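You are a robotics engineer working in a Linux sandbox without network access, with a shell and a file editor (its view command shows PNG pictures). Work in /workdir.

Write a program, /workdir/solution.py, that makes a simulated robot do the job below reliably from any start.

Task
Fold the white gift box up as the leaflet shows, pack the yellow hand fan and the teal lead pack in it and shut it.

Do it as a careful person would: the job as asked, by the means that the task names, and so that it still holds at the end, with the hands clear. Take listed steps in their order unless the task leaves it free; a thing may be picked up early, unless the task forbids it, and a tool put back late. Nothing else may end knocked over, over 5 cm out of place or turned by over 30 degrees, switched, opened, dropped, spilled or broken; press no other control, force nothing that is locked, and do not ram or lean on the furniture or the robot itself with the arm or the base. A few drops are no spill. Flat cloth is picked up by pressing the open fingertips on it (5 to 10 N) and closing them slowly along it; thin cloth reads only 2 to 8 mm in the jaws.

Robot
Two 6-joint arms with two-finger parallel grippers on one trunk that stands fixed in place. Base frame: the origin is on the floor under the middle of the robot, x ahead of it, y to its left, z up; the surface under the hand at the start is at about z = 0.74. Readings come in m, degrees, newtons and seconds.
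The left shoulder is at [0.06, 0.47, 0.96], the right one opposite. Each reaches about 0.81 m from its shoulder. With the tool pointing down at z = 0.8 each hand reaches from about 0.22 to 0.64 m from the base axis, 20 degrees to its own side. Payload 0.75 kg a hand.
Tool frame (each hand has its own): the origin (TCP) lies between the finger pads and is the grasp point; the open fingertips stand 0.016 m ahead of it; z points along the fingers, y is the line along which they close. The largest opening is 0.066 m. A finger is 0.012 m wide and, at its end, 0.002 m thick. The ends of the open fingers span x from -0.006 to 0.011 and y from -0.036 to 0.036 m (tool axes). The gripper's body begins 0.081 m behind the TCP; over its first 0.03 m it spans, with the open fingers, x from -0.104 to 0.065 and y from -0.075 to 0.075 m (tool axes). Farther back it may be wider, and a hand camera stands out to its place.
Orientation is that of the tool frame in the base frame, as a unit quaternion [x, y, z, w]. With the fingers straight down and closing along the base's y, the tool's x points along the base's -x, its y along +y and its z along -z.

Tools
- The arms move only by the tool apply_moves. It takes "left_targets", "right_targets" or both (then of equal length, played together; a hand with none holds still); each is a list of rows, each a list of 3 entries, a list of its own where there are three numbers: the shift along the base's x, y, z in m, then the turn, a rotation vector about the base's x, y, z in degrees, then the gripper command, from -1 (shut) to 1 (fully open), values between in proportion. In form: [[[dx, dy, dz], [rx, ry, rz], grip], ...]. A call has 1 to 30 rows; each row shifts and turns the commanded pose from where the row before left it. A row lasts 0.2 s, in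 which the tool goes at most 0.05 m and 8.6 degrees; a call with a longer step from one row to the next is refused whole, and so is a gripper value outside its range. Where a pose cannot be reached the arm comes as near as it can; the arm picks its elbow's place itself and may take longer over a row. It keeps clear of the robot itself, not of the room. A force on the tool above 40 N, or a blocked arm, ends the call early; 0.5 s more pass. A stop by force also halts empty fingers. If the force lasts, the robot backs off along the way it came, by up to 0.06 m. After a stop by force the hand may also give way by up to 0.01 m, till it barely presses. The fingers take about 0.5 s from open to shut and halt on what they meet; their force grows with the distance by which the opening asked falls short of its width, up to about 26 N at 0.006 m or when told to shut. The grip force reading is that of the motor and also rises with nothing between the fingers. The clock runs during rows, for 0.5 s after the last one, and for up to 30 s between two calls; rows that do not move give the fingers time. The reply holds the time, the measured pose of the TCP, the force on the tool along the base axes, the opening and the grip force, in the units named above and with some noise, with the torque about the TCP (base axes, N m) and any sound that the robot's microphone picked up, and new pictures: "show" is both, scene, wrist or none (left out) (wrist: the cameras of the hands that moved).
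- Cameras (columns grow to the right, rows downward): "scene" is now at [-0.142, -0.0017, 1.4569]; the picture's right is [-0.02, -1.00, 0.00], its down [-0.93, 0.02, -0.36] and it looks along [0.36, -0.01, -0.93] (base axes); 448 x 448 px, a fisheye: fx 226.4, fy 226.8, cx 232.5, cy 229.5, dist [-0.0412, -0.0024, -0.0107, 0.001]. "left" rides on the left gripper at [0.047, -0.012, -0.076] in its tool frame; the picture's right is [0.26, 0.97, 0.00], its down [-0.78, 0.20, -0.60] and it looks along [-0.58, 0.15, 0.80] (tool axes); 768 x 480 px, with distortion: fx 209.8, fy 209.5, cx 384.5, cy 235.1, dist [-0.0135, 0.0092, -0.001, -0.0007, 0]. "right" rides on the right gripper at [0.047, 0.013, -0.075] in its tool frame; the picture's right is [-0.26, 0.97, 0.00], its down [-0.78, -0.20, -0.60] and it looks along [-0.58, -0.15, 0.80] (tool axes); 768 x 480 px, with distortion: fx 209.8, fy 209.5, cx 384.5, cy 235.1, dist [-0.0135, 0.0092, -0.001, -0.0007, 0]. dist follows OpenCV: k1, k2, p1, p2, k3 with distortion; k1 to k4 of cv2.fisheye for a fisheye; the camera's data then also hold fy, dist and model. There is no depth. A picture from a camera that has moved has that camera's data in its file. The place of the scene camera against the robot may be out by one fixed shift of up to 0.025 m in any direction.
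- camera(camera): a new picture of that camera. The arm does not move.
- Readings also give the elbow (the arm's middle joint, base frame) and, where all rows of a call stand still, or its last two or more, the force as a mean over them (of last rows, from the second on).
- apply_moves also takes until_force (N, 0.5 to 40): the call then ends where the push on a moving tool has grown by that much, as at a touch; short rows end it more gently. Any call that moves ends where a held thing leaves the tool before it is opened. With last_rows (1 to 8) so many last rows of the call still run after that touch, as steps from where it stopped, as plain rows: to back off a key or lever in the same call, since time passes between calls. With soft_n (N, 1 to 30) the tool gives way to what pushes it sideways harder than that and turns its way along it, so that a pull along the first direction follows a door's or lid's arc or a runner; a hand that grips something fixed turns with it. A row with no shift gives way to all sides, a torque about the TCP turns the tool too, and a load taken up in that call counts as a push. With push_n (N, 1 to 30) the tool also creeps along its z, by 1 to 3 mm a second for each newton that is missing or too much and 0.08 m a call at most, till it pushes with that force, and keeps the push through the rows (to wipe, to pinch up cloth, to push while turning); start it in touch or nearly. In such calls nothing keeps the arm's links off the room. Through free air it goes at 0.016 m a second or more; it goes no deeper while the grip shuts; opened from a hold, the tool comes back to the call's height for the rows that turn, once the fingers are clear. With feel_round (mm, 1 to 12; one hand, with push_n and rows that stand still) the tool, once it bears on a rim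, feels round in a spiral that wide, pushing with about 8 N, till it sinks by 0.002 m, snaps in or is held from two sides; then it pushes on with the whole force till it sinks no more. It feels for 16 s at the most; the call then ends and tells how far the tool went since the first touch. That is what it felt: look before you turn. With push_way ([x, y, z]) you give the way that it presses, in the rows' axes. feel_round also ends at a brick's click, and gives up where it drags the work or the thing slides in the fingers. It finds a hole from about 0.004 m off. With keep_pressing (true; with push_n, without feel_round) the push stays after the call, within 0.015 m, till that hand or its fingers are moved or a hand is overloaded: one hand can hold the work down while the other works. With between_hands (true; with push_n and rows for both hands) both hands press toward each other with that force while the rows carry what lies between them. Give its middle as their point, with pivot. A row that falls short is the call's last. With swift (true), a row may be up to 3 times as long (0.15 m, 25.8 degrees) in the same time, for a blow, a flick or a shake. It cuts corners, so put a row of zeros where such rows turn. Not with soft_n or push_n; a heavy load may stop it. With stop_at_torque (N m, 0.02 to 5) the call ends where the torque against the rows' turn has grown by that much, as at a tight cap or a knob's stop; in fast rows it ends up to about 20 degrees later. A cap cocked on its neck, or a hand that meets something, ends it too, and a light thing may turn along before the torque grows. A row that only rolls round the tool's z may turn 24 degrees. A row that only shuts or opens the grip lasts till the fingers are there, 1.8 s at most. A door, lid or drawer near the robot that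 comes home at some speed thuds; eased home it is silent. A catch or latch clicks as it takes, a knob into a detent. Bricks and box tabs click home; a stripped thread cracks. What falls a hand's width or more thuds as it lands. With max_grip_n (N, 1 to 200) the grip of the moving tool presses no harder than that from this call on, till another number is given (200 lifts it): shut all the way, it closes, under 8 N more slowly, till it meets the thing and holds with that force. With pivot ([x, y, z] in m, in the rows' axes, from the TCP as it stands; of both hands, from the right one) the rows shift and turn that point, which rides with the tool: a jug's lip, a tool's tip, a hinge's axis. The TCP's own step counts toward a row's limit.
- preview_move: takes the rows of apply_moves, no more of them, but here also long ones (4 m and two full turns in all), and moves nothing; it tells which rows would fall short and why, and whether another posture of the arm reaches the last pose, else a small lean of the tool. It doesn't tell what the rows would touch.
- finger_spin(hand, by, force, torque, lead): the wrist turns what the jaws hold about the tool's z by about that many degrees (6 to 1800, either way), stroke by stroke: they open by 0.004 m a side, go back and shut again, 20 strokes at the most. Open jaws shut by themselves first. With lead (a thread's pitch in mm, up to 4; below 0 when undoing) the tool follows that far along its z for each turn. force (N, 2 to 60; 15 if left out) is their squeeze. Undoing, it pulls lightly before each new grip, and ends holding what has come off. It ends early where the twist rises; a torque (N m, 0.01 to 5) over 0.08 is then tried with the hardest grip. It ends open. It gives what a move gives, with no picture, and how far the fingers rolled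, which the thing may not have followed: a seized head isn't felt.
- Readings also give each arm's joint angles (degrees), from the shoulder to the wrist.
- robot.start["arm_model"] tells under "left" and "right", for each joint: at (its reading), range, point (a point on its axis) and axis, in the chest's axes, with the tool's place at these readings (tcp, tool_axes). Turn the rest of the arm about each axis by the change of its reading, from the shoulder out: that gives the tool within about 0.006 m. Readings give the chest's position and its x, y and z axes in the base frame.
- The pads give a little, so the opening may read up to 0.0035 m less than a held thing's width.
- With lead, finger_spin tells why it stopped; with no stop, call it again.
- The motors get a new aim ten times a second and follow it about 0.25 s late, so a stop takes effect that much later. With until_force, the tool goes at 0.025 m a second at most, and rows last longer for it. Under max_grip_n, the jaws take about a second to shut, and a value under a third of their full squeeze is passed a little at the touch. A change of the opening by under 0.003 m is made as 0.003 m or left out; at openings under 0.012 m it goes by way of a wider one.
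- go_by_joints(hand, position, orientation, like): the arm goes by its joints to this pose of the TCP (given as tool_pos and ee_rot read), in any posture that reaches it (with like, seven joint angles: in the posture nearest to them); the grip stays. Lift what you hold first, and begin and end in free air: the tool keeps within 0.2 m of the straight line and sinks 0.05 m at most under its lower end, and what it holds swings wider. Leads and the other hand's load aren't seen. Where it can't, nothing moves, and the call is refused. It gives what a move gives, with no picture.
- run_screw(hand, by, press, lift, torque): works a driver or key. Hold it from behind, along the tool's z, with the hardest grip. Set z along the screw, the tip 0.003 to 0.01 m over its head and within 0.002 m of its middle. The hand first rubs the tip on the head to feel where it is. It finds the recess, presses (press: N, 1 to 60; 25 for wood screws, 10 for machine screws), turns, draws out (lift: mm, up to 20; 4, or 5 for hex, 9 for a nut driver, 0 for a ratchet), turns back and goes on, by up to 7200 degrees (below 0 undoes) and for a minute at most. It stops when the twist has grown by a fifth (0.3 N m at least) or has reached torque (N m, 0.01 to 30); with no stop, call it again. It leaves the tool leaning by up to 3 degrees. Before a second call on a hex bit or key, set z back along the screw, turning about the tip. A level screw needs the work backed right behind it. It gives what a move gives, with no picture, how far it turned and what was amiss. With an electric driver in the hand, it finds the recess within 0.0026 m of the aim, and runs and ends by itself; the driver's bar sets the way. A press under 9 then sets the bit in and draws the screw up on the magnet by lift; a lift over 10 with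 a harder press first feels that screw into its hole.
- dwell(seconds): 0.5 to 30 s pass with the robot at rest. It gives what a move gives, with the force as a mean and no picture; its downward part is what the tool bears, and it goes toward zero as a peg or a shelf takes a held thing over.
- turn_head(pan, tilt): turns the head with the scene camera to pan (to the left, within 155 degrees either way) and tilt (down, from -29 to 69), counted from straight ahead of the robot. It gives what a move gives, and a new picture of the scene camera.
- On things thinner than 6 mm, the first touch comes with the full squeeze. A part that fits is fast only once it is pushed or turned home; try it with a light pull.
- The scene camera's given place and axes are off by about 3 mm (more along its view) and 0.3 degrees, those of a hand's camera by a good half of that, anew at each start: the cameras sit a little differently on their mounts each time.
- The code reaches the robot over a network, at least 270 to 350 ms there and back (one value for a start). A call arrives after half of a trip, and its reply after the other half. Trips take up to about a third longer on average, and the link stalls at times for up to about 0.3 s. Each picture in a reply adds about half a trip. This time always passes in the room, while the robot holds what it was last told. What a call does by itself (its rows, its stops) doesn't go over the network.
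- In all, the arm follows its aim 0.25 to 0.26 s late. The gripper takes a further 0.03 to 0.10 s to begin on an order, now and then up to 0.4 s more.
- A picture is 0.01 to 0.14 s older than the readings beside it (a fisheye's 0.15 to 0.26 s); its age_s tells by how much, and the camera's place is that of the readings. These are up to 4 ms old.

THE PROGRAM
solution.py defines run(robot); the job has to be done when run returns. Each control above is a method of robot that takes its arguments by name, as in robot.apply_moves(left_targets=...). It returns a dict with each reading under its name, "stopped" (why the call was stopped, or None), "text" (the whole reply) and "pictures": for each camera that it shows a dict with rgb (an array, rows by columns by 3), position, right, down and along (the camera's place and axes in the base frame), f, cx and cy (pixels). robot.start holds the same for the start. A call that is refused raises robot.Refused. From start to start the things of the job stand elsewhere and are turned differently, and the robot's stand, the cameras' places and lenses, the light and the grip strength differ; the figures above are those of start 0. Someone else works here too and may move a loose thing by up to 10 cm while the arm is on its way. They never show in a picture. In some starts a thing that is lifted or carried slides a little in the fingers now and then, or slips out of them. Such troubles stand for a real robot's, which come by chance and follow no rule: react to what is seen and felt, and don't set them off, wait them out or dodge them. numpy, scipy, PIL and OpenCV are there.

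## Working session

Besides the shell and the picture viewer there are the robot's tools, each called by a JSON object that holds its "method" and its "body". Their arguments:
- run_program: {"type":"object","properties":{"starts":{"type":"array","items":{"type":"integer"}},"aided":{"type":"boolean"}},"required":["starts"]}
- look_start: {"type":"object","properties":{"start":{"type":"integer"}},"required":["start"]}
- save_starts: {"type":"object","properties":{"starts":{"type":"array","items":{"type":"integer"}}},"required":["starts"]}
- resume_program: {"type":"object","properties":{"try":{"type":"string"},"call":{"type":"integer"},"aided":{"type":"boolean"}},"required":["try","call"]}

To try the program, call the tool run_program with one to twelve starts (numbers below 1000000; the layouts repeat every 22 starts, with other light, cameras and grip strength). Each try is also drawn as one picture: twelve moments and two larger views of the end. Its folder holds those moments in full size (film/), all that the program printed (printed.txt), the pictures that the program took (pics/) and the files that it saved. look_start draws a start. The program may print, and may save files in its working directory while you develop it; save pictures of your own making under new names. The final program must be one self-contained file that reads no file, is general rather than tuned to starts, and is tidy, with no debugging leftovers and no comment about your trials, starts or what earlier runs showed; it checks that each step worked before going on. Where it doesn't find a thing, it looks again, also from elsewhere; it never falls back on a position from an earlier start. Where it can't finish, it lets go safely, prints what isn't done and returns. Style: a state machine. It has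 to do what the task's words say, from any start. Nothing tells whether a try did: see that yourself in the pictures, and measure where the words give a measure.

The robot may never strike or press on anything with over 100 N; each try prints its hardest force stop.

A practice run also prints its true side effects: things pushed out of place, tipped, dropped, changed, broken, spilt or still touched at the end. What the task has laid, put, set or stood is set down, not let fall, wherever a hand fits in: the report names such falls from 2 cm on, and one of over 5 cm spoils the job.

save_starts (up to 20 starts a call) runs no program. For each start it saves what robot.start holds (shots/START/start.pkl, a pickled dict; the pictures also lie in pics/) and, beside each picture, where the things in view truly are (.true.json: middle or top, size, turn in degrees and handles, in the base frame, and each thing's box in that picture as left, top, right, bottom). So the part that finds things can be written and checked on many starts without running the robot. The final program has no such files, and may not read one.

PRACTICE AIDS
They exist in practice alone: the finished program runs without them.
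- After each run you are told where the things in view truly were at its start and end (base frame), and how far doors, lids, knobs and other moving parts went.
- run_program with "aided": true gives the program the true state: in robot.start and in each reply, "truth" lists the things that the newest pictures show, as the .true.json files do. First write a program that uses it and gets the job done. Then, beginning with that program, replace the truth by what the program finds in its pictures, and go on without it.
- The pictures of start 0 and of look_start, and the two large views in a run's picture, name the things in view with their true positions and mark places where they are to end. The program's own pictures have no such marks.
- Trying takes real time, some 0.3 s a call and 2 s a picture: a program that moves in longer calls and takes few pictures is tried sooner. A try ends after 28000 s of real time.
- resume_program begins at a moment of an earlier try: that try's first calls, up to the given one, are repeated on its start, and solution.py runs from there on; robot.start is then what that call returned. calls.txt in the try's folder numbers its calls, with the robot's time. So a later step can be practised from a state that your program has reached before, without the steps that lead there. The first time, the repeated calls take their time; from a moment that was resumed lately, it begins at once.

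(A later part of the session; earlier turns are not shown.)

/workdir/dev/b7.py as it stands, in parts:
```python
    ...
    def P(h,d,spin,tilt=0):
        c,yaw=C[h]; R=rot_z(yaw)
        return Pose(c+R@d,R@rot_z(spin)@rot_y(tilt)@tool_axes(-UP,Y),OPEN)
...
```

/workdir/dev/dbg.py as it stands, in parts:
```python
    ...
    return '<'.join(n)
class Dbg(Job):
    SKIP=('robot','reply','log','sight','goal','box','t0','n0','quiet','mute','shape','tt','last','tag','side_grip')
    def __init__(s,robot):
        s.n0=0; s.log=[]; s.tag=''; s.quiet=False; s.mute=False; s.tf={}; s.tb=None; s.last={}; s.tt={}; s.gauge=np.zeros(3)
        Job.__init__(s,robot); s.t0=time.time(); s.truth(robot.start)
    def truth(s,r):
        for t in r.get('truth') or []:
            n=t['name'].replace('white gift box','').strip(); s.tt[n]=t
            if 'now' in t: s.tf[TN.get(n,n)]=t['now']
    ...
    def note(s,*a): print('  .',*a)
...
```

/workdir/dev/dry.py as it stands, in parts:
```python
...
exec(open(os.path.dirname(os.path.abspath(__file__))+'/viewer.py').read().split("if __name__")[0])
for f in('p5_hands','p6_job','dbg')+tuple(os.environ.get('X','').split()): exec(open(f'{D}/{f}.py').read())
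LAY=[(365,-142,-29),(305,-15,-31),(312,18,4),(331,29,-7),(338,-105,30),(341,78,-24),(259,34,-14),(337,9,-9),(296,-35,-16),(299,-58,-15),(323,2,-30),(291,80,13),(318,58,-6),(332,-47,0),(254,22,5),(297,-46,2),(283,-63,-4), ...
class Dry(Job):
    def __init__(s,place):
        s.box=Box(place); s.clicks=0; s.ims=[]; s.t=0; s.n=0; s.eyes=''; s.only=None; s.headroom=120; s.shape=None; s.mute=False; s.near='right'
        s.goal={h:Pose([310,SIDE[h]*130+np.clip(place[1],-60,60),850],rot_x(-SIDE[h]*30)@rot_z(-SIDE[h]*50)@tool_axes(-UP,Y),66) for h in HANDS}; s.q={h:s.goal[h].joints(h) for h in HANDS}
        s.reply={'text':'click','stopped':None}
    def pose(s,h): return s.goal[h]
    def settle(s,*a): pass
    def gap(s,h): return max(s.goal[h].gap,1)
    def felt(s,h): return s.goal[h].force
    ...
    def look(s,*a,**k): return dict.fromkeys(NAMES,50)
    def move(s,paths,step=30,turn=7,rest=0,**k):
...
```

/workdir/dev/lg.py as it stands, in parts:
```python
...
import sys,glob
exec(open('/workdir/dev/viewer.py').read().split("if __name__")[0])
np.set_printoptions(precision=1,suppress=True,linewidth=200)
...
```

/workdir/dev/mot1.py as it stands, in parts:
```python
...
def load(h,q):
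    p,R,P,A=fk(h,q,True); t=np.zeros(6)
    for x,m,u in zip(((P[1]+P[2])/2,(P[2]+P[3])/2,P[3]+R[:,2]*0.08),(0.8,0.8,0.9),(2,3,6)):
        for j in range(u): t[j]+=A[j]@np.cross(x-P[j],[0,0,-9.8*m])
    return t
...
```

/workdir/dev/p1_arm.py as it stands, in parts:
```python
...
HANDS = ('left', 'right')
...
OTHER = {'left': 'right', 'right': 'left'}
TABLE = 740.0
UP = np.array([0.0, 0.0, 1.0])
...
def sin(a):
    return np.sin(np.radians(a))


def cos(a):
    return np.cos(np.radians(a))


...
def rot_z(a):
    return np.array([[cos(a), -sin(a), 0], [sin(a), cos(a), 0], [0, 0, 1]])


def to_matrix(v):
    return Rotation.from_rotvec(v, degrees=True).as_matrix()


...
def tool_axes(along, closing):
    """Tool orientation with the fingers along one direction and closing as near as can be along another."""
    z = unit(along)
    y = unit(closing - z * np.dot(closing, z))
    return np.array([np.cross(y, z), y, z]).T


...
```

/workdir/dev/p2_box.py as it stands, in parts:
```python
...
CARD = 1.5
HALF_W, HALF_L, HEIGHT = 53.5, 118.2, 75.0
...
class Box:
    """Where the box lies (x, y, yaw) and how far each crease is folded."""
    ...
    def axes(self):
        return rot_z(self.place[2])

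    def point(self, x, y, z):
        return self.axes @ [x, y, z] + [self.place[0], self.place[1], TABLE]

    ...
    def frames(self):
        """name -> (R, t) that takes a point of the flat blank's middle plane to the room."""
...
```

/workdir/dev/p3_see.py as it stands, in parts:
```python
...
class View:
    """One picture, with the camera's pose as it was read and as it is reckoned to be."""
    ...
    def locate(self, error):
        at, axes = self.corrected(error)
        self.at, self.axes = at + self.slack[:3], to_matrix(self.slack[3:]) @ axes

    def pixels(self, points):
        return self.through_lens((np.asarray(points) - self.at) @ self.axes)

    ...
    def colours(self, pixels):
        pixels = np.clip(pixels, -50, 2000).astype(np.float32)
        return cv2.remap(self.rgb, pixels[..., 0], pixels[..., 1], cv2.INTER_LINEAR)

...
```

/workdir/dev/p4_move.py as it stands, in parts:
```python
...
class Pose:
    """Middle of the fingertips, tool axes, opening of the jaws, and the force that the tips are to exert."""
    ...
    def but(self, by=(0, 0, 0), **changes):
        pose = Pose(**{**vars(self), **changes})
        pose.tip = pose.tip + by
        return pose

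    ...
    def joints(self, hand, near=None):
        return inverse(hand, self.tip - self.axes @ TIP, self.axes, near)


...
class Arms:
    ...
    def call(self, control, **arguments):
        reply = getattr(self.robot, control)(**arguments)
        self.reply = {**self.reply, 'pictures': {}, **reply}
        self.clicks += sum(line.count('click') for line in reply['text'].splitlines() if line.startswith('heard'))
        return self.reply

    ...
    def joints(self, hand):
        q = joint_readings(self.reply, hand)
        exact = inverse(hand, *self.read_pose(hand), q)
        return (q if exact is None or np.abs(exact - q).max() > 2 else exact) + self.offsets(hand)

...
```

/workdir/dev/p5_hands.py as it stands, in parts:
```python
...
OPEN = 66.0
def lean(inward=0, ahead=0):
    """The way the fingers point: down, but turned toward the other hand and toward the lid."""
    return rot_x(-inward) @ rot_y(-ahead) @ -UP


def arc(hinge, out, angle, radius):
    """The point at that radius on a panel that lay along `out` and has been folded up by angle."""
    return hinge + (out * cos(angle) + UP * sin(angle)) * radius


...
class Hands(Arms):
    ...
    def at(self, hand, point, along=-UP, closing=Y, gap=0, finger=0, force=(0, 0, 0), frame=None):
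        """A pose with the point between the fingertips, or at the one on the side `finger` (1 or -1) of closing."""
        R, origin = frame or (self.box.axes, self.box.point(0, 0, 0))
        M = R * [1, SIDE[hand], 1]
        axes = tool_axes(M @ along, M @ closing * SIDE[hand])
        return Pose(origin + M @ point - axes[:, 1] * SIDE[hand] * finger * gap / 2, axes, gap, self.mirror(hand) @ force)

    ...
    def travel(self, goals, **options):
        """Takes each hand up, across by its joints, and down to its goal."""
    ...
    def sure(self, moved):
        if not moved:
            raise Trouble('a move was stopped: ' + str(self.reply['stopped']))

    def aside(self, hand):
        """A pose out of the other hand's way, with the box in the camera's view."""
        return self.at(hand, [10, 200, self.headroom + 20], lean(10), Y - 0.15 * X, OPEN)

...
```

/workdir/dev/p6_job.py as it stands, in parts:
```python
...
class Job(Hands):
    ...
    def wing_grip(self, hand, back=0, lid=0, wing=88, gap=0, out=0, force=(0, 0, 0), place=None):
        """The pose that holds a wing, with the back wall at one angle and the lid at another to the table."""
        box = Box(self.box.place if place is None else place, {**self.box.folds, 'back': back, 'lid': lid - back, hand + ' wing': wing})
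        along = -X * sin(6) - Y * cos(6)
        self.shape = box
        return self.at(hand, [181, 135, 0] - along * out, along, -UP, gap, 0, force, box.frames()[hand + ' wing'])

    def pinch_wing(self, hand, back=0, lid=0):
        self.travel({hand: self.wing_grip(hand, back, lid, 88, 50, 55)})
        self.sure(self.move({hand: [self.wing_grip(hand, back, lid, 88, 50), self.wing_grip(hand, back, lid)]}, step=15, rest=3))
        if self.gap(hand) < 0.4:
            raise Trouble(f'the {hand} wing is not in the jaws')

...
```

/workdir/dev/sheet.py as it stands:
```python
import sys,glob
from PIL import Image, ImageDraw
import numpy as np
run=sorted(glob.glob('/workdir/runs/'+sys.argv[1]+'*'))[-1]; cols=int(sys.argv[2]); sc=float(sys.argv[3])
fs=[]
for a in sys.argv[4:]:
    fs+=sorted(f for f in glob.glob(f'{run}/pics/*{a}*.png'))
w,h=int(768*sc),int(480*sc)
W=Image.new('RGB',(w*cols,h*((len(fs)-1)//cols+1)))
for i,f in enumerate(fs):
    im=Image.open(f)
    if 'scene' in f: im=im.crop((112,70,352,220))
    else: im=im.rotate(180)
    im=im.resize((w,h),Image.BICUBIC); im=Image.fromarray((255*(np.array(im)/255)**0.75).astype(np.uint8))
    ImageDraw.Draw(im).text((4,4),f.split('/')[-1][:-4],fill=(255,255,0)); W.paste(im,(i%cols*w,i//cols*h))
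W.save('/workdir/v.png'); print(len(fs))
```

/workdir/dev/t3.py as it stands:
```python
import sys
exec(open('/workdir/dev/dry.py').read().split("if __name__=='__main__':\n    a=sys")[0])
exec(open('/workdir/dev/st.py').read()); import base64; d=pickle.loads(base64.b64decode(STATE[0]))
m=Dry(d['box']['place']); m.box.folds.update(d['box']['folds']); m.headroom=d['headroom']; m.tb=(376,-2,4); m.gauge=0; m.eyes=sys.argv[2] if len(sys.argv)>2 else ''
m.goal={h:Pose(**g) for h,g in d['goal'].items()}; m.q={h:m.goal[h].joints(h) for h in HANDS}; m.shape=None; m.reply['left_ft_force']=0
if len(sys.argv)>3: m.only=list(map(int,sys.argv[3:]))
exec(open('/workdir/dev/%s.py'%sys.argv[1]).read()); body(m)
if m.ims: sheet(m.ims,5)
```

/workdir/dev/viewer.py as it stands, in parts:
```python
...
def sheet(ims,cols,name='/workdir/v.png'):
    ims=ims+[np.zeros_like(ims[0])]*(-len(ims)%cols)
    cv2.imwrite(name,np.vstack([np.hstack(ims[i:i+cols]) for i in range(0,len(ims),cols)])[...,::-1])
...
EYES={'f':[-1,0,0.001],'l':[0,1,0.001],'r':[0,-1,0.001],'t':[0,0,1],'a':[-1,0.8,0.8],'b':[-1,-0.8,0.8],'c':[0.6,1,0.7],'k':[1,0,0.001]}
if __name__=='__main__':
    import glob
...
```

View /workdir/v.png

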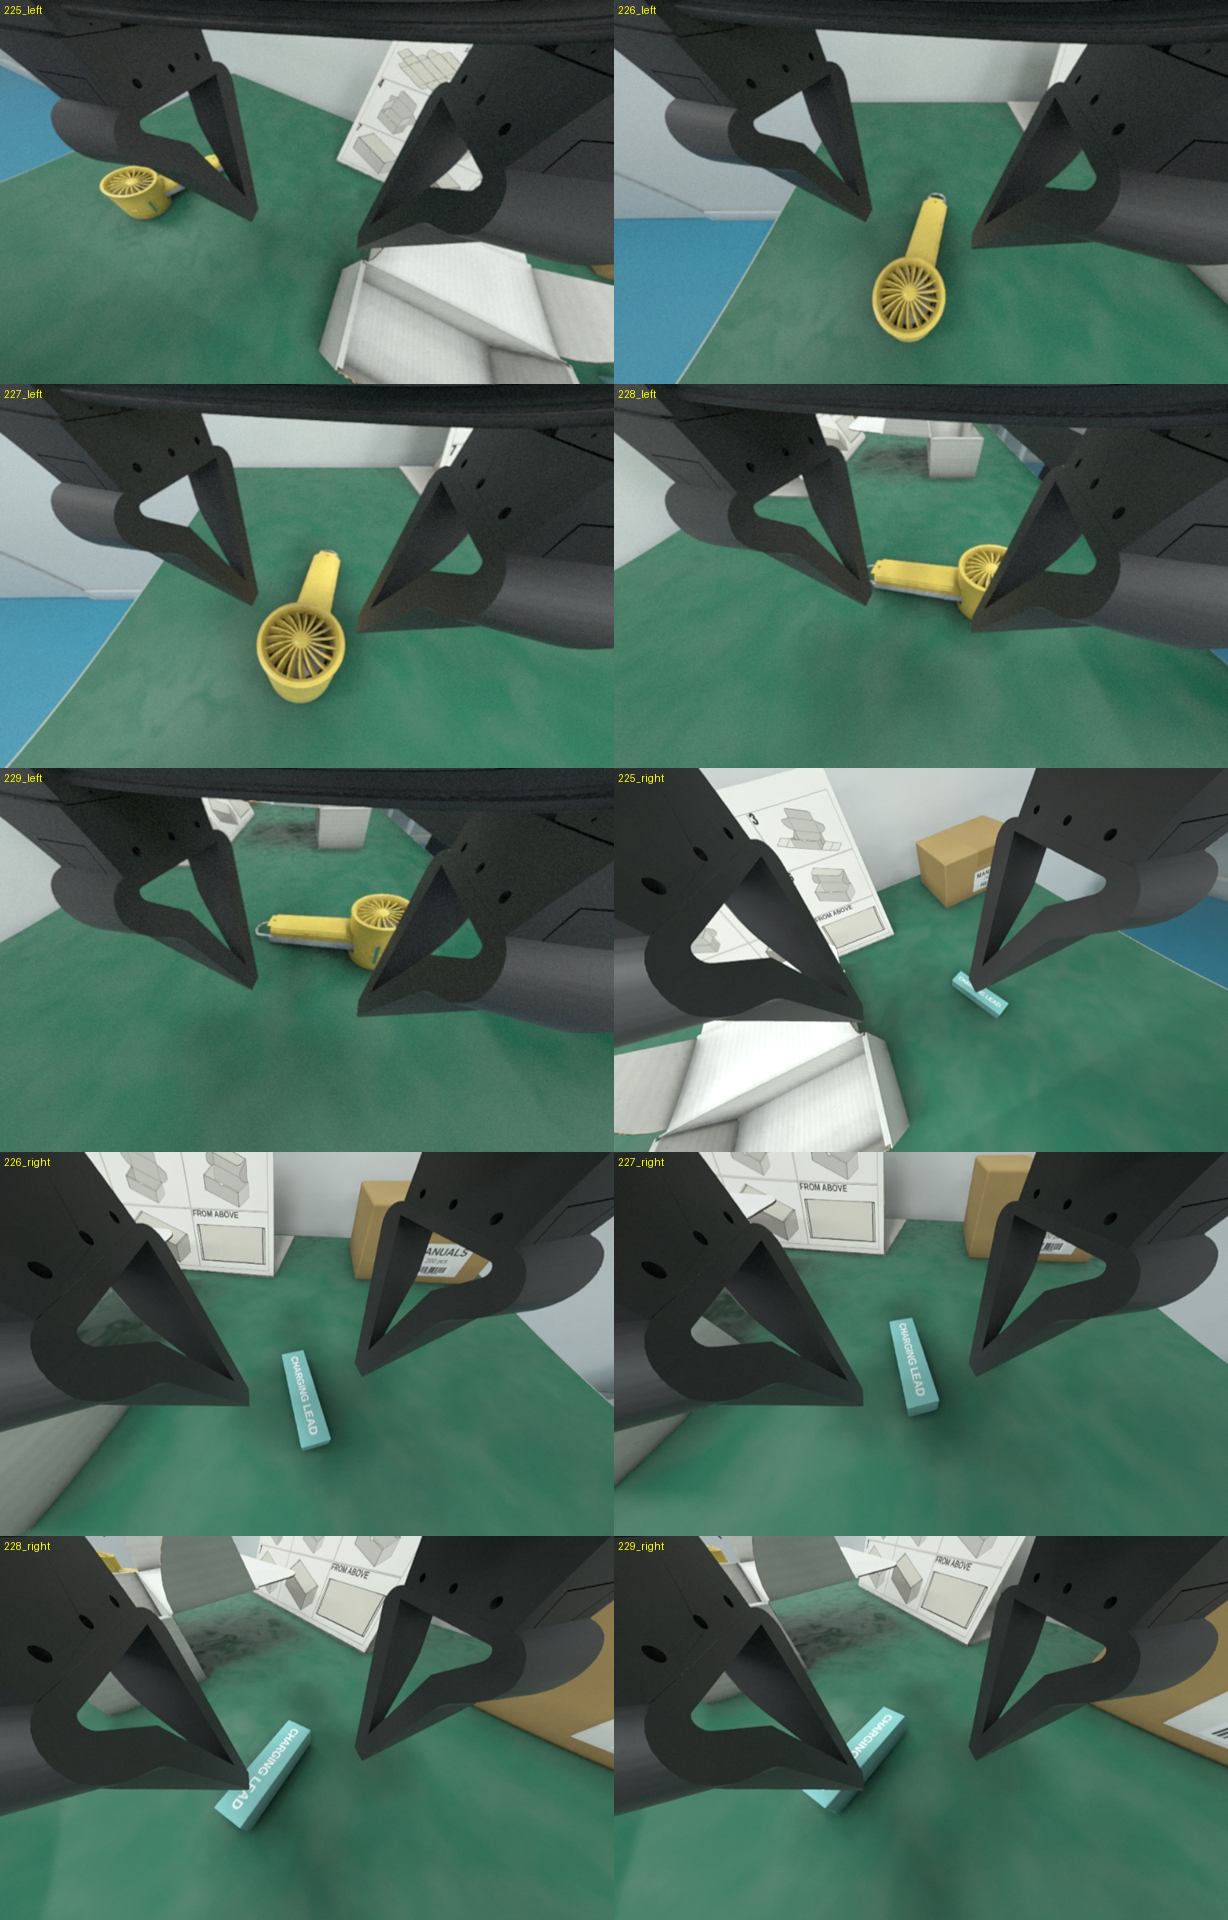

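```bash
cd /workdir && cat > dev/an9.py <<'EOF'
import sys,glob
exec(open('/workdir/dev/viewer.py').read().split("if __name__")[0])
L=pickle.load(open('/workdir/runs/058_start2/log.pkl','rb'))
c=np.array([448,446,740.])+L[-1]['gauge']*[1,1,0]; R=rot_z(-15)
ims=[]
for i,plane in((1,'z50'),(1,'z67'),(3,'y15'),(3,'y0')):
    l=L[i]; v=View('left',l['r']); v.locate(l['error']['left'])
    a,b=np.meshgrid(np.arange(-110,110,1/3),np.arange(80,-10,-1/3) if plane[0]=='y' else np.arange(45,-45,-1/3))
    k=float(plane[1:]); P=np.stack([a,b,a*0+k],-1) if plane[0]=='z' else np.stack([a,a*0+k,b],-1)
    im=np.ascontiguousarray(v.colours(v.pixels(c+P@R.T)).astype(np.uint8))
    for x in range(0,660,30): im[:,x]=im[:,x]*.7
    for y in range(15 if plane[0]=='z' else 0,270,30): im[y]=im[y]*.7
    cv2.putText(im,plane,(3,12),0,.5,(255,255,0)); ims.append(im)
sheet(ims,2)
EOF
python3 dev/an9.py
```

```text
(no output)
```

View /workdir/v.png

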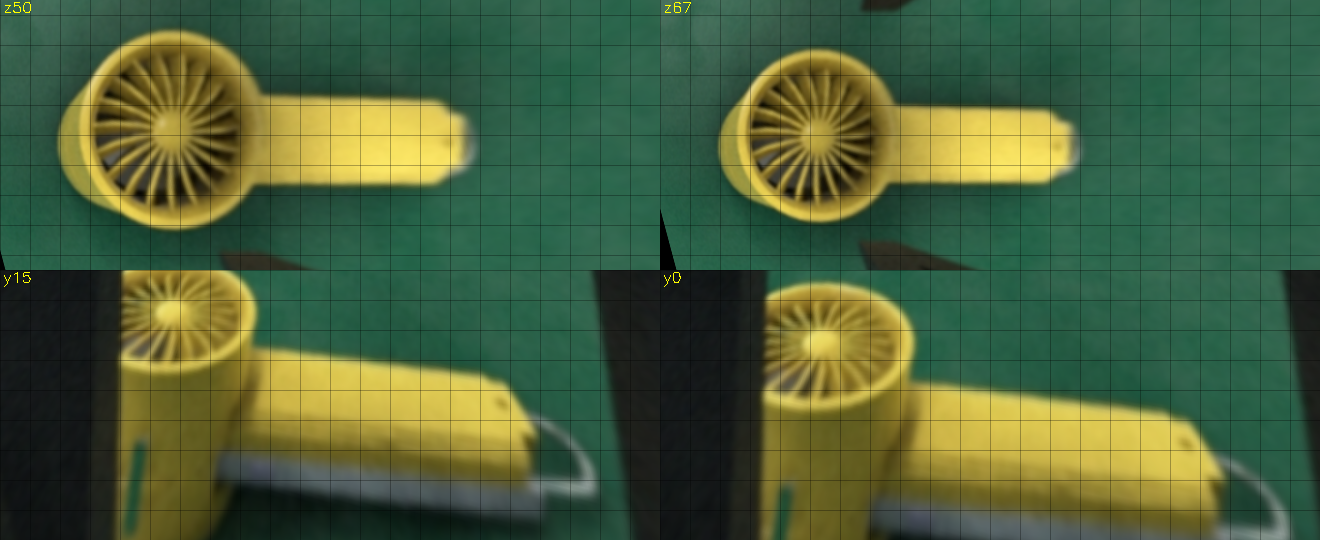

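```bash
cd /workdir && cat > dev/p7_pack.py <<'EOF'
# ---------------------------------------------------------------- packing and shutting

class Packing(Job):

    def thing_grip(self, name, place, flip, gap, rise=0):
        """The pose that holds a thing which lies at place (x, y, yaw); flip (1 or -1) tells which way round the hand is."""
        thing = THINGS[name]
        R = rot_z(place[2])
        return Pose([place[0], place[1], TABLE + rise] + R @ thing.grip, tool_axes(R @ thing.along, R @ Y * flip), gap)

    def spin(self, hand, pose):
        q = pose.joints(hand)
        return 999 if q is None else abs(q[5])

    def take(self, name, place, goal):
        """Picks a thing up so that it can be set down at goal. Gives the way round that the hand holds it."""
        hand = THINGS[name].hand
        flip = min((1, -1), key=lambda flip: max(self.spin(hand, self.thing_grip(name, at, flip, 0)) for at in (place, goal)))
        grip = partial(self.thing_grip, name, place, flip)
        self.travel({hand: grip(OPEN, 60)}, rest=1, show='wrist')
        self.settle(hand)
        self.sure(self.move({hand: [grip(OPEN), grip(0)]}, step=12, rest=4, show='wrist'))
        self.note('width', self.gap(hand))
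        self.sure(self.move({hand: grip(0, 15)}, step=5, rest=1, show='wrist'))
        return flip

    def pack(self, name, place):
        thing = THINGS[name]
        hand = thing.hand
        goal = [*self.box.point(*thing.bed[:2], 0)[:2], self.box.place[2] + thing.bed[2]]
        flip = self.take(name, place, goal)
        width = self.gap(hand)

        def grip(gap, rise):
            pose = self.thing_grip(name, goal, flip, gap, rise + CARD)
            return pose.but(axes=to_matrix(self.box.axes @ Y * -thing.roll) @ pose.axes)

        self.travel({hand: grip(0, 95)}, rest=1, show='wrist')
        self.settle(hand)
        self.sure(self.move({hand: [grip(0, 40), grip(0, 10)]}, step=12, rest=1, show='wrist'))
        self.sure(self.move({hand: grip(0, 1)}, step=3, rest=1, show='wrist'))
        self.sure(self.move({hand: grip(width + 8, 1)}, rest=2, show='wrist'))
        pose = self.goal[hand]
        self.sure(self.move({hand: pose.but(-pose.axes[:, 2] * 100)}, step=12, rest=1, show='wrist'))
        self.travel({hand: self.aside(hand)}, rest=1, show='both')


class Thing:
    def __init__(self, hand, grip, along, bed, roll):
        self.hand, self.grip, self.along, self.bed, self.roll = hand, np.array(grip, float), along, bed, roll


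THINGS = {'lead pack': Thing('right', (0, 0, 7), -UP, (29, -54, 90), 22),
          'hand fan': Thing('left', (-4, 0, 14), lean(0, -10), (-4, 0, -90), 0)}
EOF
sed -i 's/^class Dbg(Job):/class Dbg(Packing):/' dev/dbg.py
sed -i "s/for f in('p5_hands','p6_job','dbg')/for f in('p5_hands','p6_job','p7_pack','dbg')/; s/^class Dry(Job):/class Dry(Packing):/" dev/dry.py
cat > dev/b7.py <<'EOF'
def body(m):
    m.quiet=False
    m.pack('lead pack',np.array([442,-288,-158])+m.gauge)
    m.pack('hand fan',np.array([448,446,-15])+m.gauge)
    m.look(HANDS,{'lid':8,'right wing':8,'left wing':8,'flap':8})
    if hasattr(m,'tt'): print([m.tt[n] for n in m.tt if 'fan' in n or 'pack' in n])
EOF
./mr b7 057_start2 176 && timeout 100 python3 dev/t3.py b7 l
```

```text
travel 480.1
  6 pack {rrail/front: 1.4}
  7 pack {rrail/front: 1.4}
  13 travel<pack {left stretched: 26, left UNREACH: ([384.7,   3.5, 850.5])}
  14 pack {left UNREACH: ([384.7,   3.5, 828.5]), left LIMIT: ([ 57.,  71.,  24.,  -5.,  93., -32.]), left stretched: 24}
  15 pack {left LIMIT: ([ 57.,  71.,  25.,  -5.,  92., -32.]), left stretched: 25}
  16 pack {left LIMIT: ([ 57.,  71.,  25.,  -5.,  92., -32.]), left stretched: 25}
  17 pack {left LIMIT: ([ 58.,  74.,  15.,  -5., 100., -33.]), left stretched: 15, left UNREACH: ([384.7, -13.8, 855. ]), Ld405/Rf+1: 10.6}
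  18 travel<pack {left UNREACH: ([371.4,   6. , 885. ])}
```

```bash
cd /workdir && python3 - <<'EOF'
s=open('dev/p7_pack.py').read()
s=s.replace("""            pose = self.thing_grip(name, goal, flip, gap, rise + CARD)
            return pose.but(axes=to_matrix(self.box.axes @ Y * -thing.roll) @ pose.axes)
""","""            return self.thing_grip(name, goal, flip, gap, rise + CARD)
""")
s=s.replace("""        pose = self.goal[hand]
        self.sure(self.move({hand: pose.but(-pose.axes[:, 2] * 100)}, step=12, rest=1, show='wrist'))
""","""        if thing.shove:
            way = self.box.axes @ X
            self.sure(self.move({hand: [grip(width + 8, 24), grip(0, 24).but(-22 * way)]}, step=10, rest=2))
            self.sure(self.move({hand: [grip(0, 2).but(-22 * way), grip(0, 2).but(12 * way), grip(0, 2)]}, step=6, show='wrist'))
        pose = self.goal[hand]
        self.sure(self.move({hand: pose.but(-pose.axes[:, 2] * 20 + 80 * UP)}, step=15, rest=1, show='wrist'))
""")
s=s.replace("roll","shove").replace("-UP, (29, -54, 90), 22)","lean(0, -15), (4, 54, -90), True)").replace("(-4, 0, -90), 0)","(-4, 0, 90), False)")
open('dev/p7_pack.py','w').write(s)
EOF
sed -i 's/442,-288,-158/442,-288,22/' dev/b7.py; ./mr b7 057_start2 176 && F=1 timeout 100 python3 dev/t3.py b7 l
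```

```text
travel 480.1
```

{"method": "resume_program", "body": {"try": "057_start2", "call": 176, "aided": true}}

```text
start 2: the program ran to its end; ended at 545 s after 21 calls; force stops 0; side effects: none; picture: runs/059_start2/film.png
truly, at the start (base frame, m): white gift box middle [0.312, 0.018, 0.741], turned -86.0 degrees; yellow hand fan middle [0.448, 0.446, 0.774], turned -15.0 degrees; white gift box inside top [0.316, 0.018, 0.742], turned -86.0 degrees; teal lead pack middle [0.44, -0.285, 0.751], turned -155.0 degrees; white gift box left back ear middle [0.393, 0.163, 0.741], turned to 0.0 degrees (shut 90.0, open 0.0); white gift box left lid wing middle [0.484, 0.167, 0.741], turned to 0.0 degrees (shut 90.0, open 0.0); white gift box left inner wall middle [0.298, 0.253, 0.741], turned to 0.0 degrees (shut 90.0, open 0.0); white gift box right outer wall middle [0.322, -0.138, 0.741], turned to -0.0 degrees (shut 90.0, open 0.0); white gift box right back ear middle [0.41, -0.116, 0.741], turned to 0.0 degrees (shut 90.0, open 0.0); white gift box left wall top middle [0.3, 0.214, 0.741], turned to 0.0 degrees (shut 90.0, open 0.0); white gift box back wall middle [0.403, 0.024, 0.741], turned to -0.0 degrees (shut 90.0, open 0.0); white gift box right wall top middle [0.324, -0.177, 0.741], turned to 0.0 degrees (shut 90.0, open 0.0); white gift box left outer wall middle [0.303, 0.174, 0.741], turned to -0.0 degrees (shut 90.0, open 0.0); white gift box right front ear middle [0.232, -0.127, 0.741], turned to -0.0 degrees (shut 90.0, open 0.0); white gift box front wall middle [0.222, 0.013, 0.741], turned to -0.0 degrees (shut 90.0, open 0.0); white gift box right inner wall middle [0.327, -0.216, 0.741], turned to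 0.0 degrees (shut 90.0, open 0.0)
truly, at the end (base frame, m): white gift box middle [0.385, 0.002, 0.741], turned -89.0 degrees; yellow hand fan middle [0.382, 0.003, 0.779], turned 91.0 degrees; white gift box inside top [0.389, 0.003, 0.742], turned -89.0 degrees; teal lead pack middle [0.417, 0.063, 0.753], turned 97.0 degrees; white gift box left wall top middle [0.384, 0.119, 0.816], turned to 87.4 degrees (shut 90.0, open 0.0); white gift box right wall top middle [0.386, -0.114, 0.816], turned to 86.4 degrees (shut 90.0, open 0.0); white gift box left lid wing middle [0.49, 0.114, 0.848], turned to 88.9 degrees (shut 90.0, open 0.0); white gift box right lid wing middle [0.492, -0.111, 0.847], turned to 80.7 degrees (shut 90.0, open 0.0); white gift box left outer wall middle [0.384, 0.121, 0.779], turned to 89.6 degrees (shut 90.0, open 0.0); white gift box left inner wall middle [0.384, 0.116, 0.779], turned to 92.1 degrees (shut 90.0, open 0.0); white gift box left back ear middle [0.415, 0.119, 0.777], turned to 89.5 degrees (shut 90.0, open 0.0); white gift box right outer wall middle [0.386, -0.116, 0.779], turned to 89.6 degrees (shut 90.0, open 0.0); white gift box right inner wall middle [0.386, -0.111, 0.779], turned to 93.1 degrees (shut 90.0, open 0.0); white gift box right back ear middle [0.417, -0.113, 0.777], turned to 89.5 degrees (shut 90.0, open 0.0); white gift box lid middle [0.493, 0.004, 0.819], turned to -85.1 degrees (shut 90.0, open 0.0); white gift box back wall middle [0.44, 0.003, 0.779], turned to 88.9 degrees (shut 90.0, open 0.0)
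truly, parts that move: white gift box left back ear turns from 90 (shut) to 0 (open) degrees: 0 at the start, 0 to 89.5 on the way, 89.5 at the end; white gift box left lid wing turns from 90 (shut) to 0 (open) degrees: 0 at the start, 0 to 88.9 on the way, 88.9 at the end; white gift box left inner wall turns from 90 (shut) to 0 (open) degrees: 0 at the start, 0 to 92.1 on the way, 92.1 at the end; white gift box right outer wall turns from 90 (shut) to 0 (open) degrees: -0 at the start, -0 to 89.6 on the way, 89.6 at the end; white gift box right back ear turns from 90 (shut) to 0 (open) degrees: 0 at the start, 0 to 89.5 on the way, 89.5 at the end; white gift box left wall top turns from 90 (shut) to 0 (open) degrees: 0 at the start, 0 to 87.4 on the way, 87.4 at the end; white gift box back wall turns from 90 (shut) to 0 (open) degrees: -0 at the start, -0 to 88.9 on the way, 88.9 at the end; white gift box right wall top turns from 90 (shut) to 0 (open) degrees: 0 at the start, 0 to 86.4 on the way, 86.4 at the end
#178 take<pack r e[ 1  1 -1] w22.5 | 
  . width 22.5
#179 take<pack r e[0 2 1] w22.5 | 
#181 pack r e[-2 -2  0] w22.5 | 
#182 pack r e[-2 -1  0] w22.5 | 
#183 pack r e[-2  1 -4] | 
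#184 pack r e[ 3 -2  4] | 
#185 pack r e[ 3 -2  5] | 
#186 pack r e[1 0 4] | 
#189 take<pack l e[-1  0 -2] w33.3 | 
  . width 33.300000000000004
#190 take<pack l e[-2  0 -5] w33.3 | 
#191 travel<pack l e[ 1  1 -6] w33.3 | 
#192 pack l e[-1  1  0] w33.3 | 
#193 pack l e[-1  1 -1] w33.3 | 
#194 pack l e[-1  0 -1] | 
#195 pack l e[-1  0  1] | 
  look 197 t544 [389.  -0.   0.] err [-0.5 -0.5  0. ] 201 lid=-86/-85(5) rw=90/81(17) lw=96/89(20) flap=-4/0(9)
[{'name': 'yellow hand fan', 'centre': [0.382, 0.002, 0.78], 'size': [0.188, 0.06, 0.067], 'yaw': 91.0, 'tilt': 7, 'foot_top_z': [0.734, 0.825]}, {'name': 'teal lead pack', 'centre': [0.417, 0.063, 0.753], 'size': [0.09, 0.024, 0.022], 'yaw': 97.0, 'tilt': 0, 'foot_top_z': [0.742, 0.764]}]
real 85 (385, 2, 1.0, 0) back=89 front=89 lbe=90 lfe=90 li=92 lo=90 lt=87 lw=89 lid=-85 rbe=90 rfe=90 ri=93 ro=90 rt=86 rw=81
```

```bash
cd /workdir && ls runs/059_start2/pics | tail -22 | tr '\n' ' '; python3 dev/sheet.py 059_start2 2 0.7 $(ls runs/059_start2/pics/*_left.png | tail -5 | head -4 | xargs -n1 basename | sed 's/.png//')
```

```text
239_left.json 239_left.png 240_left.json 240_left.png 241_left.json 241_left.png 242_left.json 242_left.png 243_left.json 243_left.png 244_left.json 244_left.png 245_left.json 245_left.png 246_left.json 246_left.png 247_left.json 247_left.png 247_scene.json 247_scene.png 248_right.json 248_right.png 4
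```

View /workdir/v.png

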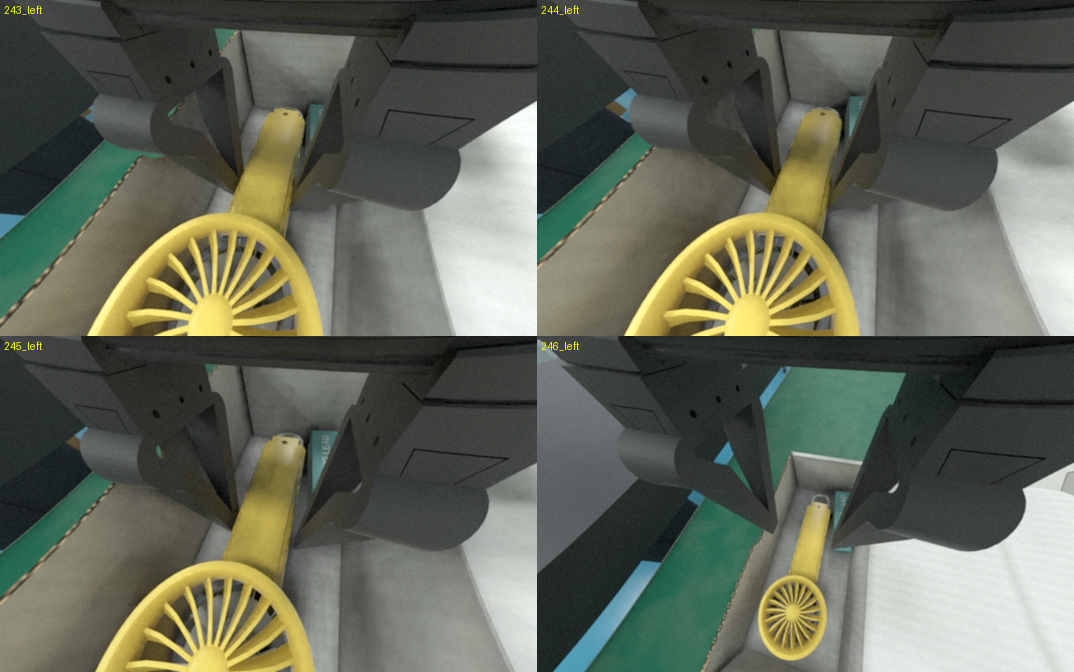

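```bash
cd /workdir
python3 - <<'EOF'
s=open('dev/p7_pack.py').read()
s=s.replace('''

class Thing:''','''
    def lid_shape(self, lid, flap):
        """The box with its lid at this angle to the table, and the flap folded so far."""
        self.shape = Box(self.box.place, {**self.box.folds, 'lid': lid - self.box.folds['back'], 'flap': flap})
        return self.shape.frames()

    def flap_grip(self, hand, lid, flap, gap=0, out=0):
        return self.at(hand, [233 + 38, 95 + out, 0], -Y, -UP, gap, frame=self.lid_shape(lid, flap)['flap'])

    def corner_grip(self, hand, lid, flap, reach, tool):
        """Straddles the edge between lid and flap; the flap is touched at that reach from it."""
        self.lid_shape(lid, flap)
        corner = arc(np.array([HALF_W, 25, HEIGHT + CARD / 2]), X, lid, 104.5)
        tip = arc(corner, X, lid + flap, reach) - arc(0, X, lid + flap + 90, CARD / 2)
        closing, normal = arc(0, X, tool - 90, 1), arc(0, X, lid - 90, 1)
        gap = ((corner - tip) @ normal + CARD / 2) / (-closing @ normal)
        return self.at(hand, tip, arc(0, X, tool, 1) * cos(12) - Y * sin(12), closing, gap, 1)


class Thing:''')
open('dev/p7_pack.py','w').write(s)
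EOF
cat > dev/b7.py <<'EOF'
def body(m):
    m.quiet=False; h='left'; o='right'; G=partial(m.flap_grip,h); C=partial(m.corner_grip,o)
    lid=m.box.folds['lid']+m.box.folds['back']
    m.travel({h:G(lid,0,50,45)},rest=1,show='both'); m.settle(h)
    m.move({h:[G(lid,0,50),G(lid,0)]},step=12,rest=3,show='both')
    for a in (25,50,75,95,105,115,125,133): m.sure(m.move({h:G(a,a*90/133)},step=10,rest=1,show='both'))
EOF
./mr b7 059_start2 197 && F=1 timeout 100 python3 dev/t3.py b7 l 2 4 6 8 10
```

```text
look<look 543.5
  1 travel {lrail/table: 8.8}
  2  {left LIMIT: ([ 17.,  72.,  53., 100.,  76., -40.]), lrail/table: 8.8, lf+1/flap: 0.0, lf-1/flap: 0.0}
  3  {lf+1/flap: 0.0, lf-1/flap: 0.0}
  4  {lf+1/flap: 0.0, lf-1/flap: 0.0}
  5  {left LIMIT: ([  23.,   34.,  104.,  107.,   75., -177.]), lf+1/flap: 0.0, lf-1/flap: 0.0}
  6  {left LIMIT: ([ 23.,  34., 106., 108.,  75., 176.]), lf+1/flap: 0.0, lf-1/flap: 0.0}
  7  {lf+1/flap: 0.0, lf-1/flap: 0.0}
  8  {lf+1/flap: 0.0, lf-1/flap: 0.0}
  9  {lf+1/flap: 0.0, lf-1/flap: 0.0}
  10  {lf+1/flap: 0.0, lf-1/flap: 0.0}
```

```bash
cd /workdir && sed -i 's/return self.at(hand, \[233 + 38, 95 + out, 0\], -Y, -UP, gap/return self.at(hand, [233 + 38, 95 + out, 0], -Y, UP, gap/' dev/p7_pack.py && cat > dev/b7.py <<'EOF'
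def body(m):
    m.quiet=False; h='left'; o='right'; G=partial(m.flap_grip,h); C=partial(m.corner_grip,o)
    lid=m.box.folds['lid']+m.box.folds['back']
    m.pinch_wing(o,90,lid)
    m.move({o:[m.wing_grip(o,90,a,92) for a in (20,40,55)]},step=10,rest=1,show='both')
    m.box.folds['lid']=-35
    m.travel({h:G(55,0,60,45)},rest=1,show='both'); m.settle(h)
    m.move({h:[G(55,0,60),G(55,0)]},step=12,rest=3,show='both')
    m.move({o:[m.wing_grip(o,90,55,92,40),m.wing_grip(o,90,55,92,40,70)]},step=15,rest=1,show='both')
    m.move({o:m.at(o,[-10,200,170],lean(10),-X,OPEN)},rest=1,show='both')
    for a in (75,95,105,115,125,133): m.sure(m.move({h:G(a,(a-55)*90/78)},step=10,rest=1,show='both'))
EOF
./mr b7 059_start2 197 && timeout 100 python3 dev/t3.py b7 l 3 5 7 9 13
```

```text
look<look 543.5
```

{"method": "resume_program", "body": {"try": "059_start2", "call": 197, "aided": true}}

```text
start 2: the program ran to its end; ended at 583 s after 13 calls; force stops 0; side effects: gift box flap is still touched; picture: runs/060_start2/film.png
truly, at the start (base frame, m): white gift box middle [0.312, 0.018, 0.741], turned -86.0 degrees; yellow hand fan middle [0.448, 0.446, 0.774], turned -15.0 degrees; white gift box inside top [0.316, 0.018, 0.742], turned -86.0 degrees; teal lead pack middle [0.44, -0.285, 0.751], turned -155.0 degrees; white gift box left back ear middle [0.393, 0.163, 0.741], turned to 0.0 degrees (shut 90.0, open 0.0); white gift box left lid wing middle [0.484, 0.167, 0.741], turned to 0.0 degrees (shut 90.0, open 0.0); white gift box left inner wall middle [0.298, 0.253, 0.741], turned to 0.0 degrees (shut 90.0, open 0.0); white gift box right outer wall middle [0.322, -0.138, 0.741], turned to -0.0 degrees (shut 90.0, open 0.0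); white gift box right back ear middle [0.41, -0.116, 0.741], turned to 0.0 degrees (shut 90.0, open 0.0); white gift box left wall top middle [0.3, 0.214, 0.741], turned to 0.0 degrees (shut 90.0, open 0.0); white gift box back wall middle [0.403, 0.024, 0.741], turned to -0.0 degrees (shut 90.0, open 0.0); white gift box right wall top middle [0.324, -0.177, 0.741], turned to 0.0 degrees (shut 90.0, open 0.0); white gift box left outer wall middle [0.303, 0.174, 0.741], turned to -0.0 degrees (shut 90.0, open 0.0); white gift box right front ear middle [0.232, -0.127, 0.741], turned to -0.0 degrees (shut 90.0, open 0.0); white gift box front wall middle [0.222, 0.013, 0.741], turned to -0.0 degrees (shut 90.0, open 0.0); white gift box right inner wall middle [0.327, -0.216, 0.741], turned to 0.0 degrees (shut 90.0, open 0.0)
truly, at the end (base frame, m): white gift box middle [0.409, -0.003, 0.75], turned -92.0 degrees; yellow hand fan middle [0.397, -0.002, 0.786], turned 90.0 degrees; white gift box left lid wing middle [0.395, 0.107, 0.837], turned to 88.9 degrees (shut 90.0, open 0.0); white gift box left wall top middle [0.403, 0.113, 0.826], turned to 87.3 degrees (shut 90.0, open 0.0); white gift box left front ear middle [0.378, 0.114, 0.783], turned to 89.5 degrees (shut 90.0, open 0.0); white gift box left outer wall middle [0.408, 0.115, 0.789], turned to 89.7 degrees (shut 90.0, open 0.0); white gift box tuck flap middle [0.336, -0.002, 0.864], turned to 73.1 degrees (shut 90.0, open 0.0); white gift box right lid wing middle [0.387, -0.114, 0.834], turned to 88.6 degrees (shut 90.0, open 0.0); white gift box lid middle [0.406, -0.004, 0.859], turned to 49.5 degrees (shut 90.0, open 0.0); white gift box right wall top middle [0.394, -0.12, 0.823], turned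 to 86.6 degrees (shut 90.0, open 0.0); white gift box front wall middle [0.35, -0.001, 0.779], turned to 89.4 degrees (shut 90.0, open 0.0); white gift box right outer wall middle [0.399, -0.122, 0.786], turned to 89.7 degrees (shut 90.0, open 0.0); white gift box right inner wall middle [0.399, -0.117, 0.786], turned to 93.0 degrees (shut 90.0, open 0.0); white gift box back wall middle [0.456, -0.005, 0.795], turned to 90.5 degrees (shut 90.0, open 0.0); gift box leaflet middle [0.762, 0.002, 0.873], turned -92.0 degrees
truly, parts that move: white gift box left back ear turns from 90 (shut) to 0 (open) degrees: 0 at the start, 0 to 89.5 on the way, 89.5 at the end; white gift box left lid wing turns from 90 (shut) to 0 (open) degrees: 0 at the start, 0 to 88.9 on the way, 88.9 at the end; white gift box left inner wall turns from 90 (shut) to 0 (open) degrees: 0 at the start, 0 to 92.1 on the way, 92.1 at the end; white gift box right outer wall turns from 90 (shut) to 0 (open) degrees: -0 at the start, -0 to 89.7 on the way, 89.7 at the end; white gift box right back ear turns from 90 (shut) to 0 (open) degrees: 0 at the start, 0 to 89.5 on the way, 89.5 at the end; white gift box left wall top turns from 90 (shut) to 0 (open) degrees: 0 at the start, 0 to 87.4 on the way, 87.3 at the end; white gift box back wall turns from 90 (shut) to 0 (open) degrees: -0 at the start, -0 to 91 on the way, 90.5 at the end; white gift box right wall top turns from 90 (shut) to 0 (open) degrees: 0 at the start, 0 to 87.3 on the way, 86.6 at the end
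#198 travel<pinch_wing r e[ 2 -1 17] | 
#199 pinch_wing r e[1 0 0] w0.8 | rw=88
#200  r e[ 3 -2  2] w0.8 | box=(389,2,0.0,0) lid=-37 rw=92
#201 travel | box=(389,2,0.0,1)
#202  l e[ 2  2 -2] w1.0 | box=(389,1,1.0,1) flap=2
#203  r e[ 2 -1  3] | box=(390,1,0.0,1) rw=82
#204  r e[ 3 -1  3] | box=(390,0,0.0,1) flap=0
#205  l e[-1 -1  0] w1.0 | back=91 box=(396,0,-2.0,0) flap=13 lid=-8
#206  l e[-1  0 -3] w1.0 | box=(410,-2,-3.0,2) flap=28 lid=18
#207  l e[4 1 2] w1.0 | box=(407,-2,-2.0,5) flap=48 rw=84
#208  l e[ 0 -1 -2] w1.0 | box=(408,-2,-2.0,4) flap=54 lid=34 rw=88
#209  l e[ 0  0 -1] w1.0 | box=(408,-3,-2.0,6) flap=66 lid=42
#210  l e[-2  1 -2] w1.0 | box=(409,-3,-2.0,8) flap=73 lid=49
real 64 (409, -3, -2.0, 8) back=90 flap=73 front=89 lbe=90 lfe=90 li=92 lo=90 lt=87 lw=89 lid=49 rbe=90 rfe=90 ri=93 ro=90 rt=87 rw=89
```

```bash
cd /workdir
python3 - <<'EOF'
s=open('dev/p7_pack.py').read()
s=s.replace('''

class Thing:''','''
    def swing_lid(self, hand):
        """Lifts the lid by a wing, takes it over by the flap, and swings it over the box while folding the flap."""
        other, grip = OTHER[hand], partial(self.flap_grip, hand)
        lid = self.box.folds['lid'] + self.box.folds['back']
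        self.pinch_wing(other, 90, lid)
        self.sure(self.move({other: [self.wing_grip(other, 90, angle, 92) for angle in (20, 40, 55)]}, step=10, rest=1, show='both'))
        self.box.folds['lid'] = -35
        self.travel({hand: grip(55, 0, 60, 45)})
        self.settle(hand)
        self.sure(self.move({hand: [grip(55, 0, 60), grip(55, 0)]}, step=12, rest=3, show='both'))
        self.sure(self.move({other: [self.wing_grip(other, 90, 55, 92, 40), self.wing_grip(other, 90, 55, 92, 40, 60)]}, step=15))
        rim = self.at(other, [-42, 106, HEIGHT + 8], lean(65), X)
        self.sure(self.move({other: [self.at(other, [-30, 140, 170], lean(30), X), rim.but(10 * UP)]}, rest=1, show='both'))
        self.sure(self.move({other: [rim, rim.but(force=-11 * UP)]}, step=4, rest=1, show='both'))
        for angles in ((75, 20), (95, 50), (108, 75), (118, 98), (120, 75)):
            self.sure(self.move({hand: grip(*angles)}, step=10, rest=1, show='both'))
        self.sure(self.move({other: [rim, self.at(other, [-42, 150, 110], lean(60), X), self.at(other, [-20, 150, 215], lean(15), X, OPEN)]}))
        self.sure(self.move({hand: grip(133, 75)}, step=10, rest=1, show='both'))

    def tuck_flap(self, hand):
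        """Takes the lid over by its front edge, squeezes the flap in behind the front wall and presses the lid shut."""
        other, grip = OTHER[hand], partial(self.corner_grip, hand)
        first = grip(133, 75, 46, 270)
        self.sure(self.move({hand: [first.but(50 * UP, gap=OPEN), first.but(gap=OPEN)]}, step=15, rest=1, show='both'))
        self.sure(self.move({other: [self.flap_grip(other, 133, 75, 24), self.flap_grip(other, 133, 75, 24, 45)]}, step=15, rest=1, show='both'))
        for step in ((133, 95, 42, 272), (133, 112, 40, 275), (142, 112, 38, 282), (152, 110, 36, 290)):
            self.sure(self.move({hand: grip(*step)}, step=6, rest=1, show='both', sliding=True))

        def pressing(lid, tool, down=0):
            self.lid_shape(lid, 92)
            tip = arc(np.array([HALF_W, 25, HEIGHT + CARD]), X, lid, 60)
            return self.at(hand, tip, arc(0, X, tool, 1) * cos(12) - Y * sin(12), arc(0, X, tool + 90, 1), OPEN, 1, -down * UP)

        for step in ((153, 285), (160, 270), (170, 262), (180, 260), (180, 260, 6), (180, 260, 12)):
            self.sure(self.move({hand: pressing(*step)}, step=6, rest=1, show='both', sliding=True))
        self.sure(self.move({hand: self.goal[hand].but(60 * UP, force=(0, 0, 0))}, step=10, rest=5, show='both'))


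class Thing:''')
open('dev/p7_pack.py','w').write(s)
EOF
cat > dev/b7.py <<'EOF'
def body(m):
    m.quiet=False; m.swing_lid('left'); m.tuck_flap('right')
    m.call('dwell',seconds=10); m.travel({h:m.aside(h) for h in HANDS},rest=1,show='both')
EOF
./mr b7 059_start2 197 && timeout 100 python3 dev/t3.py b7 l 8 12 15 16 17 19 21 22 24 26
```

```text
look<look 543.5
  16 tuck_flap {right LIMIT: ([ 50.,  26.,  76.,   9.,  69., 179.])}
```

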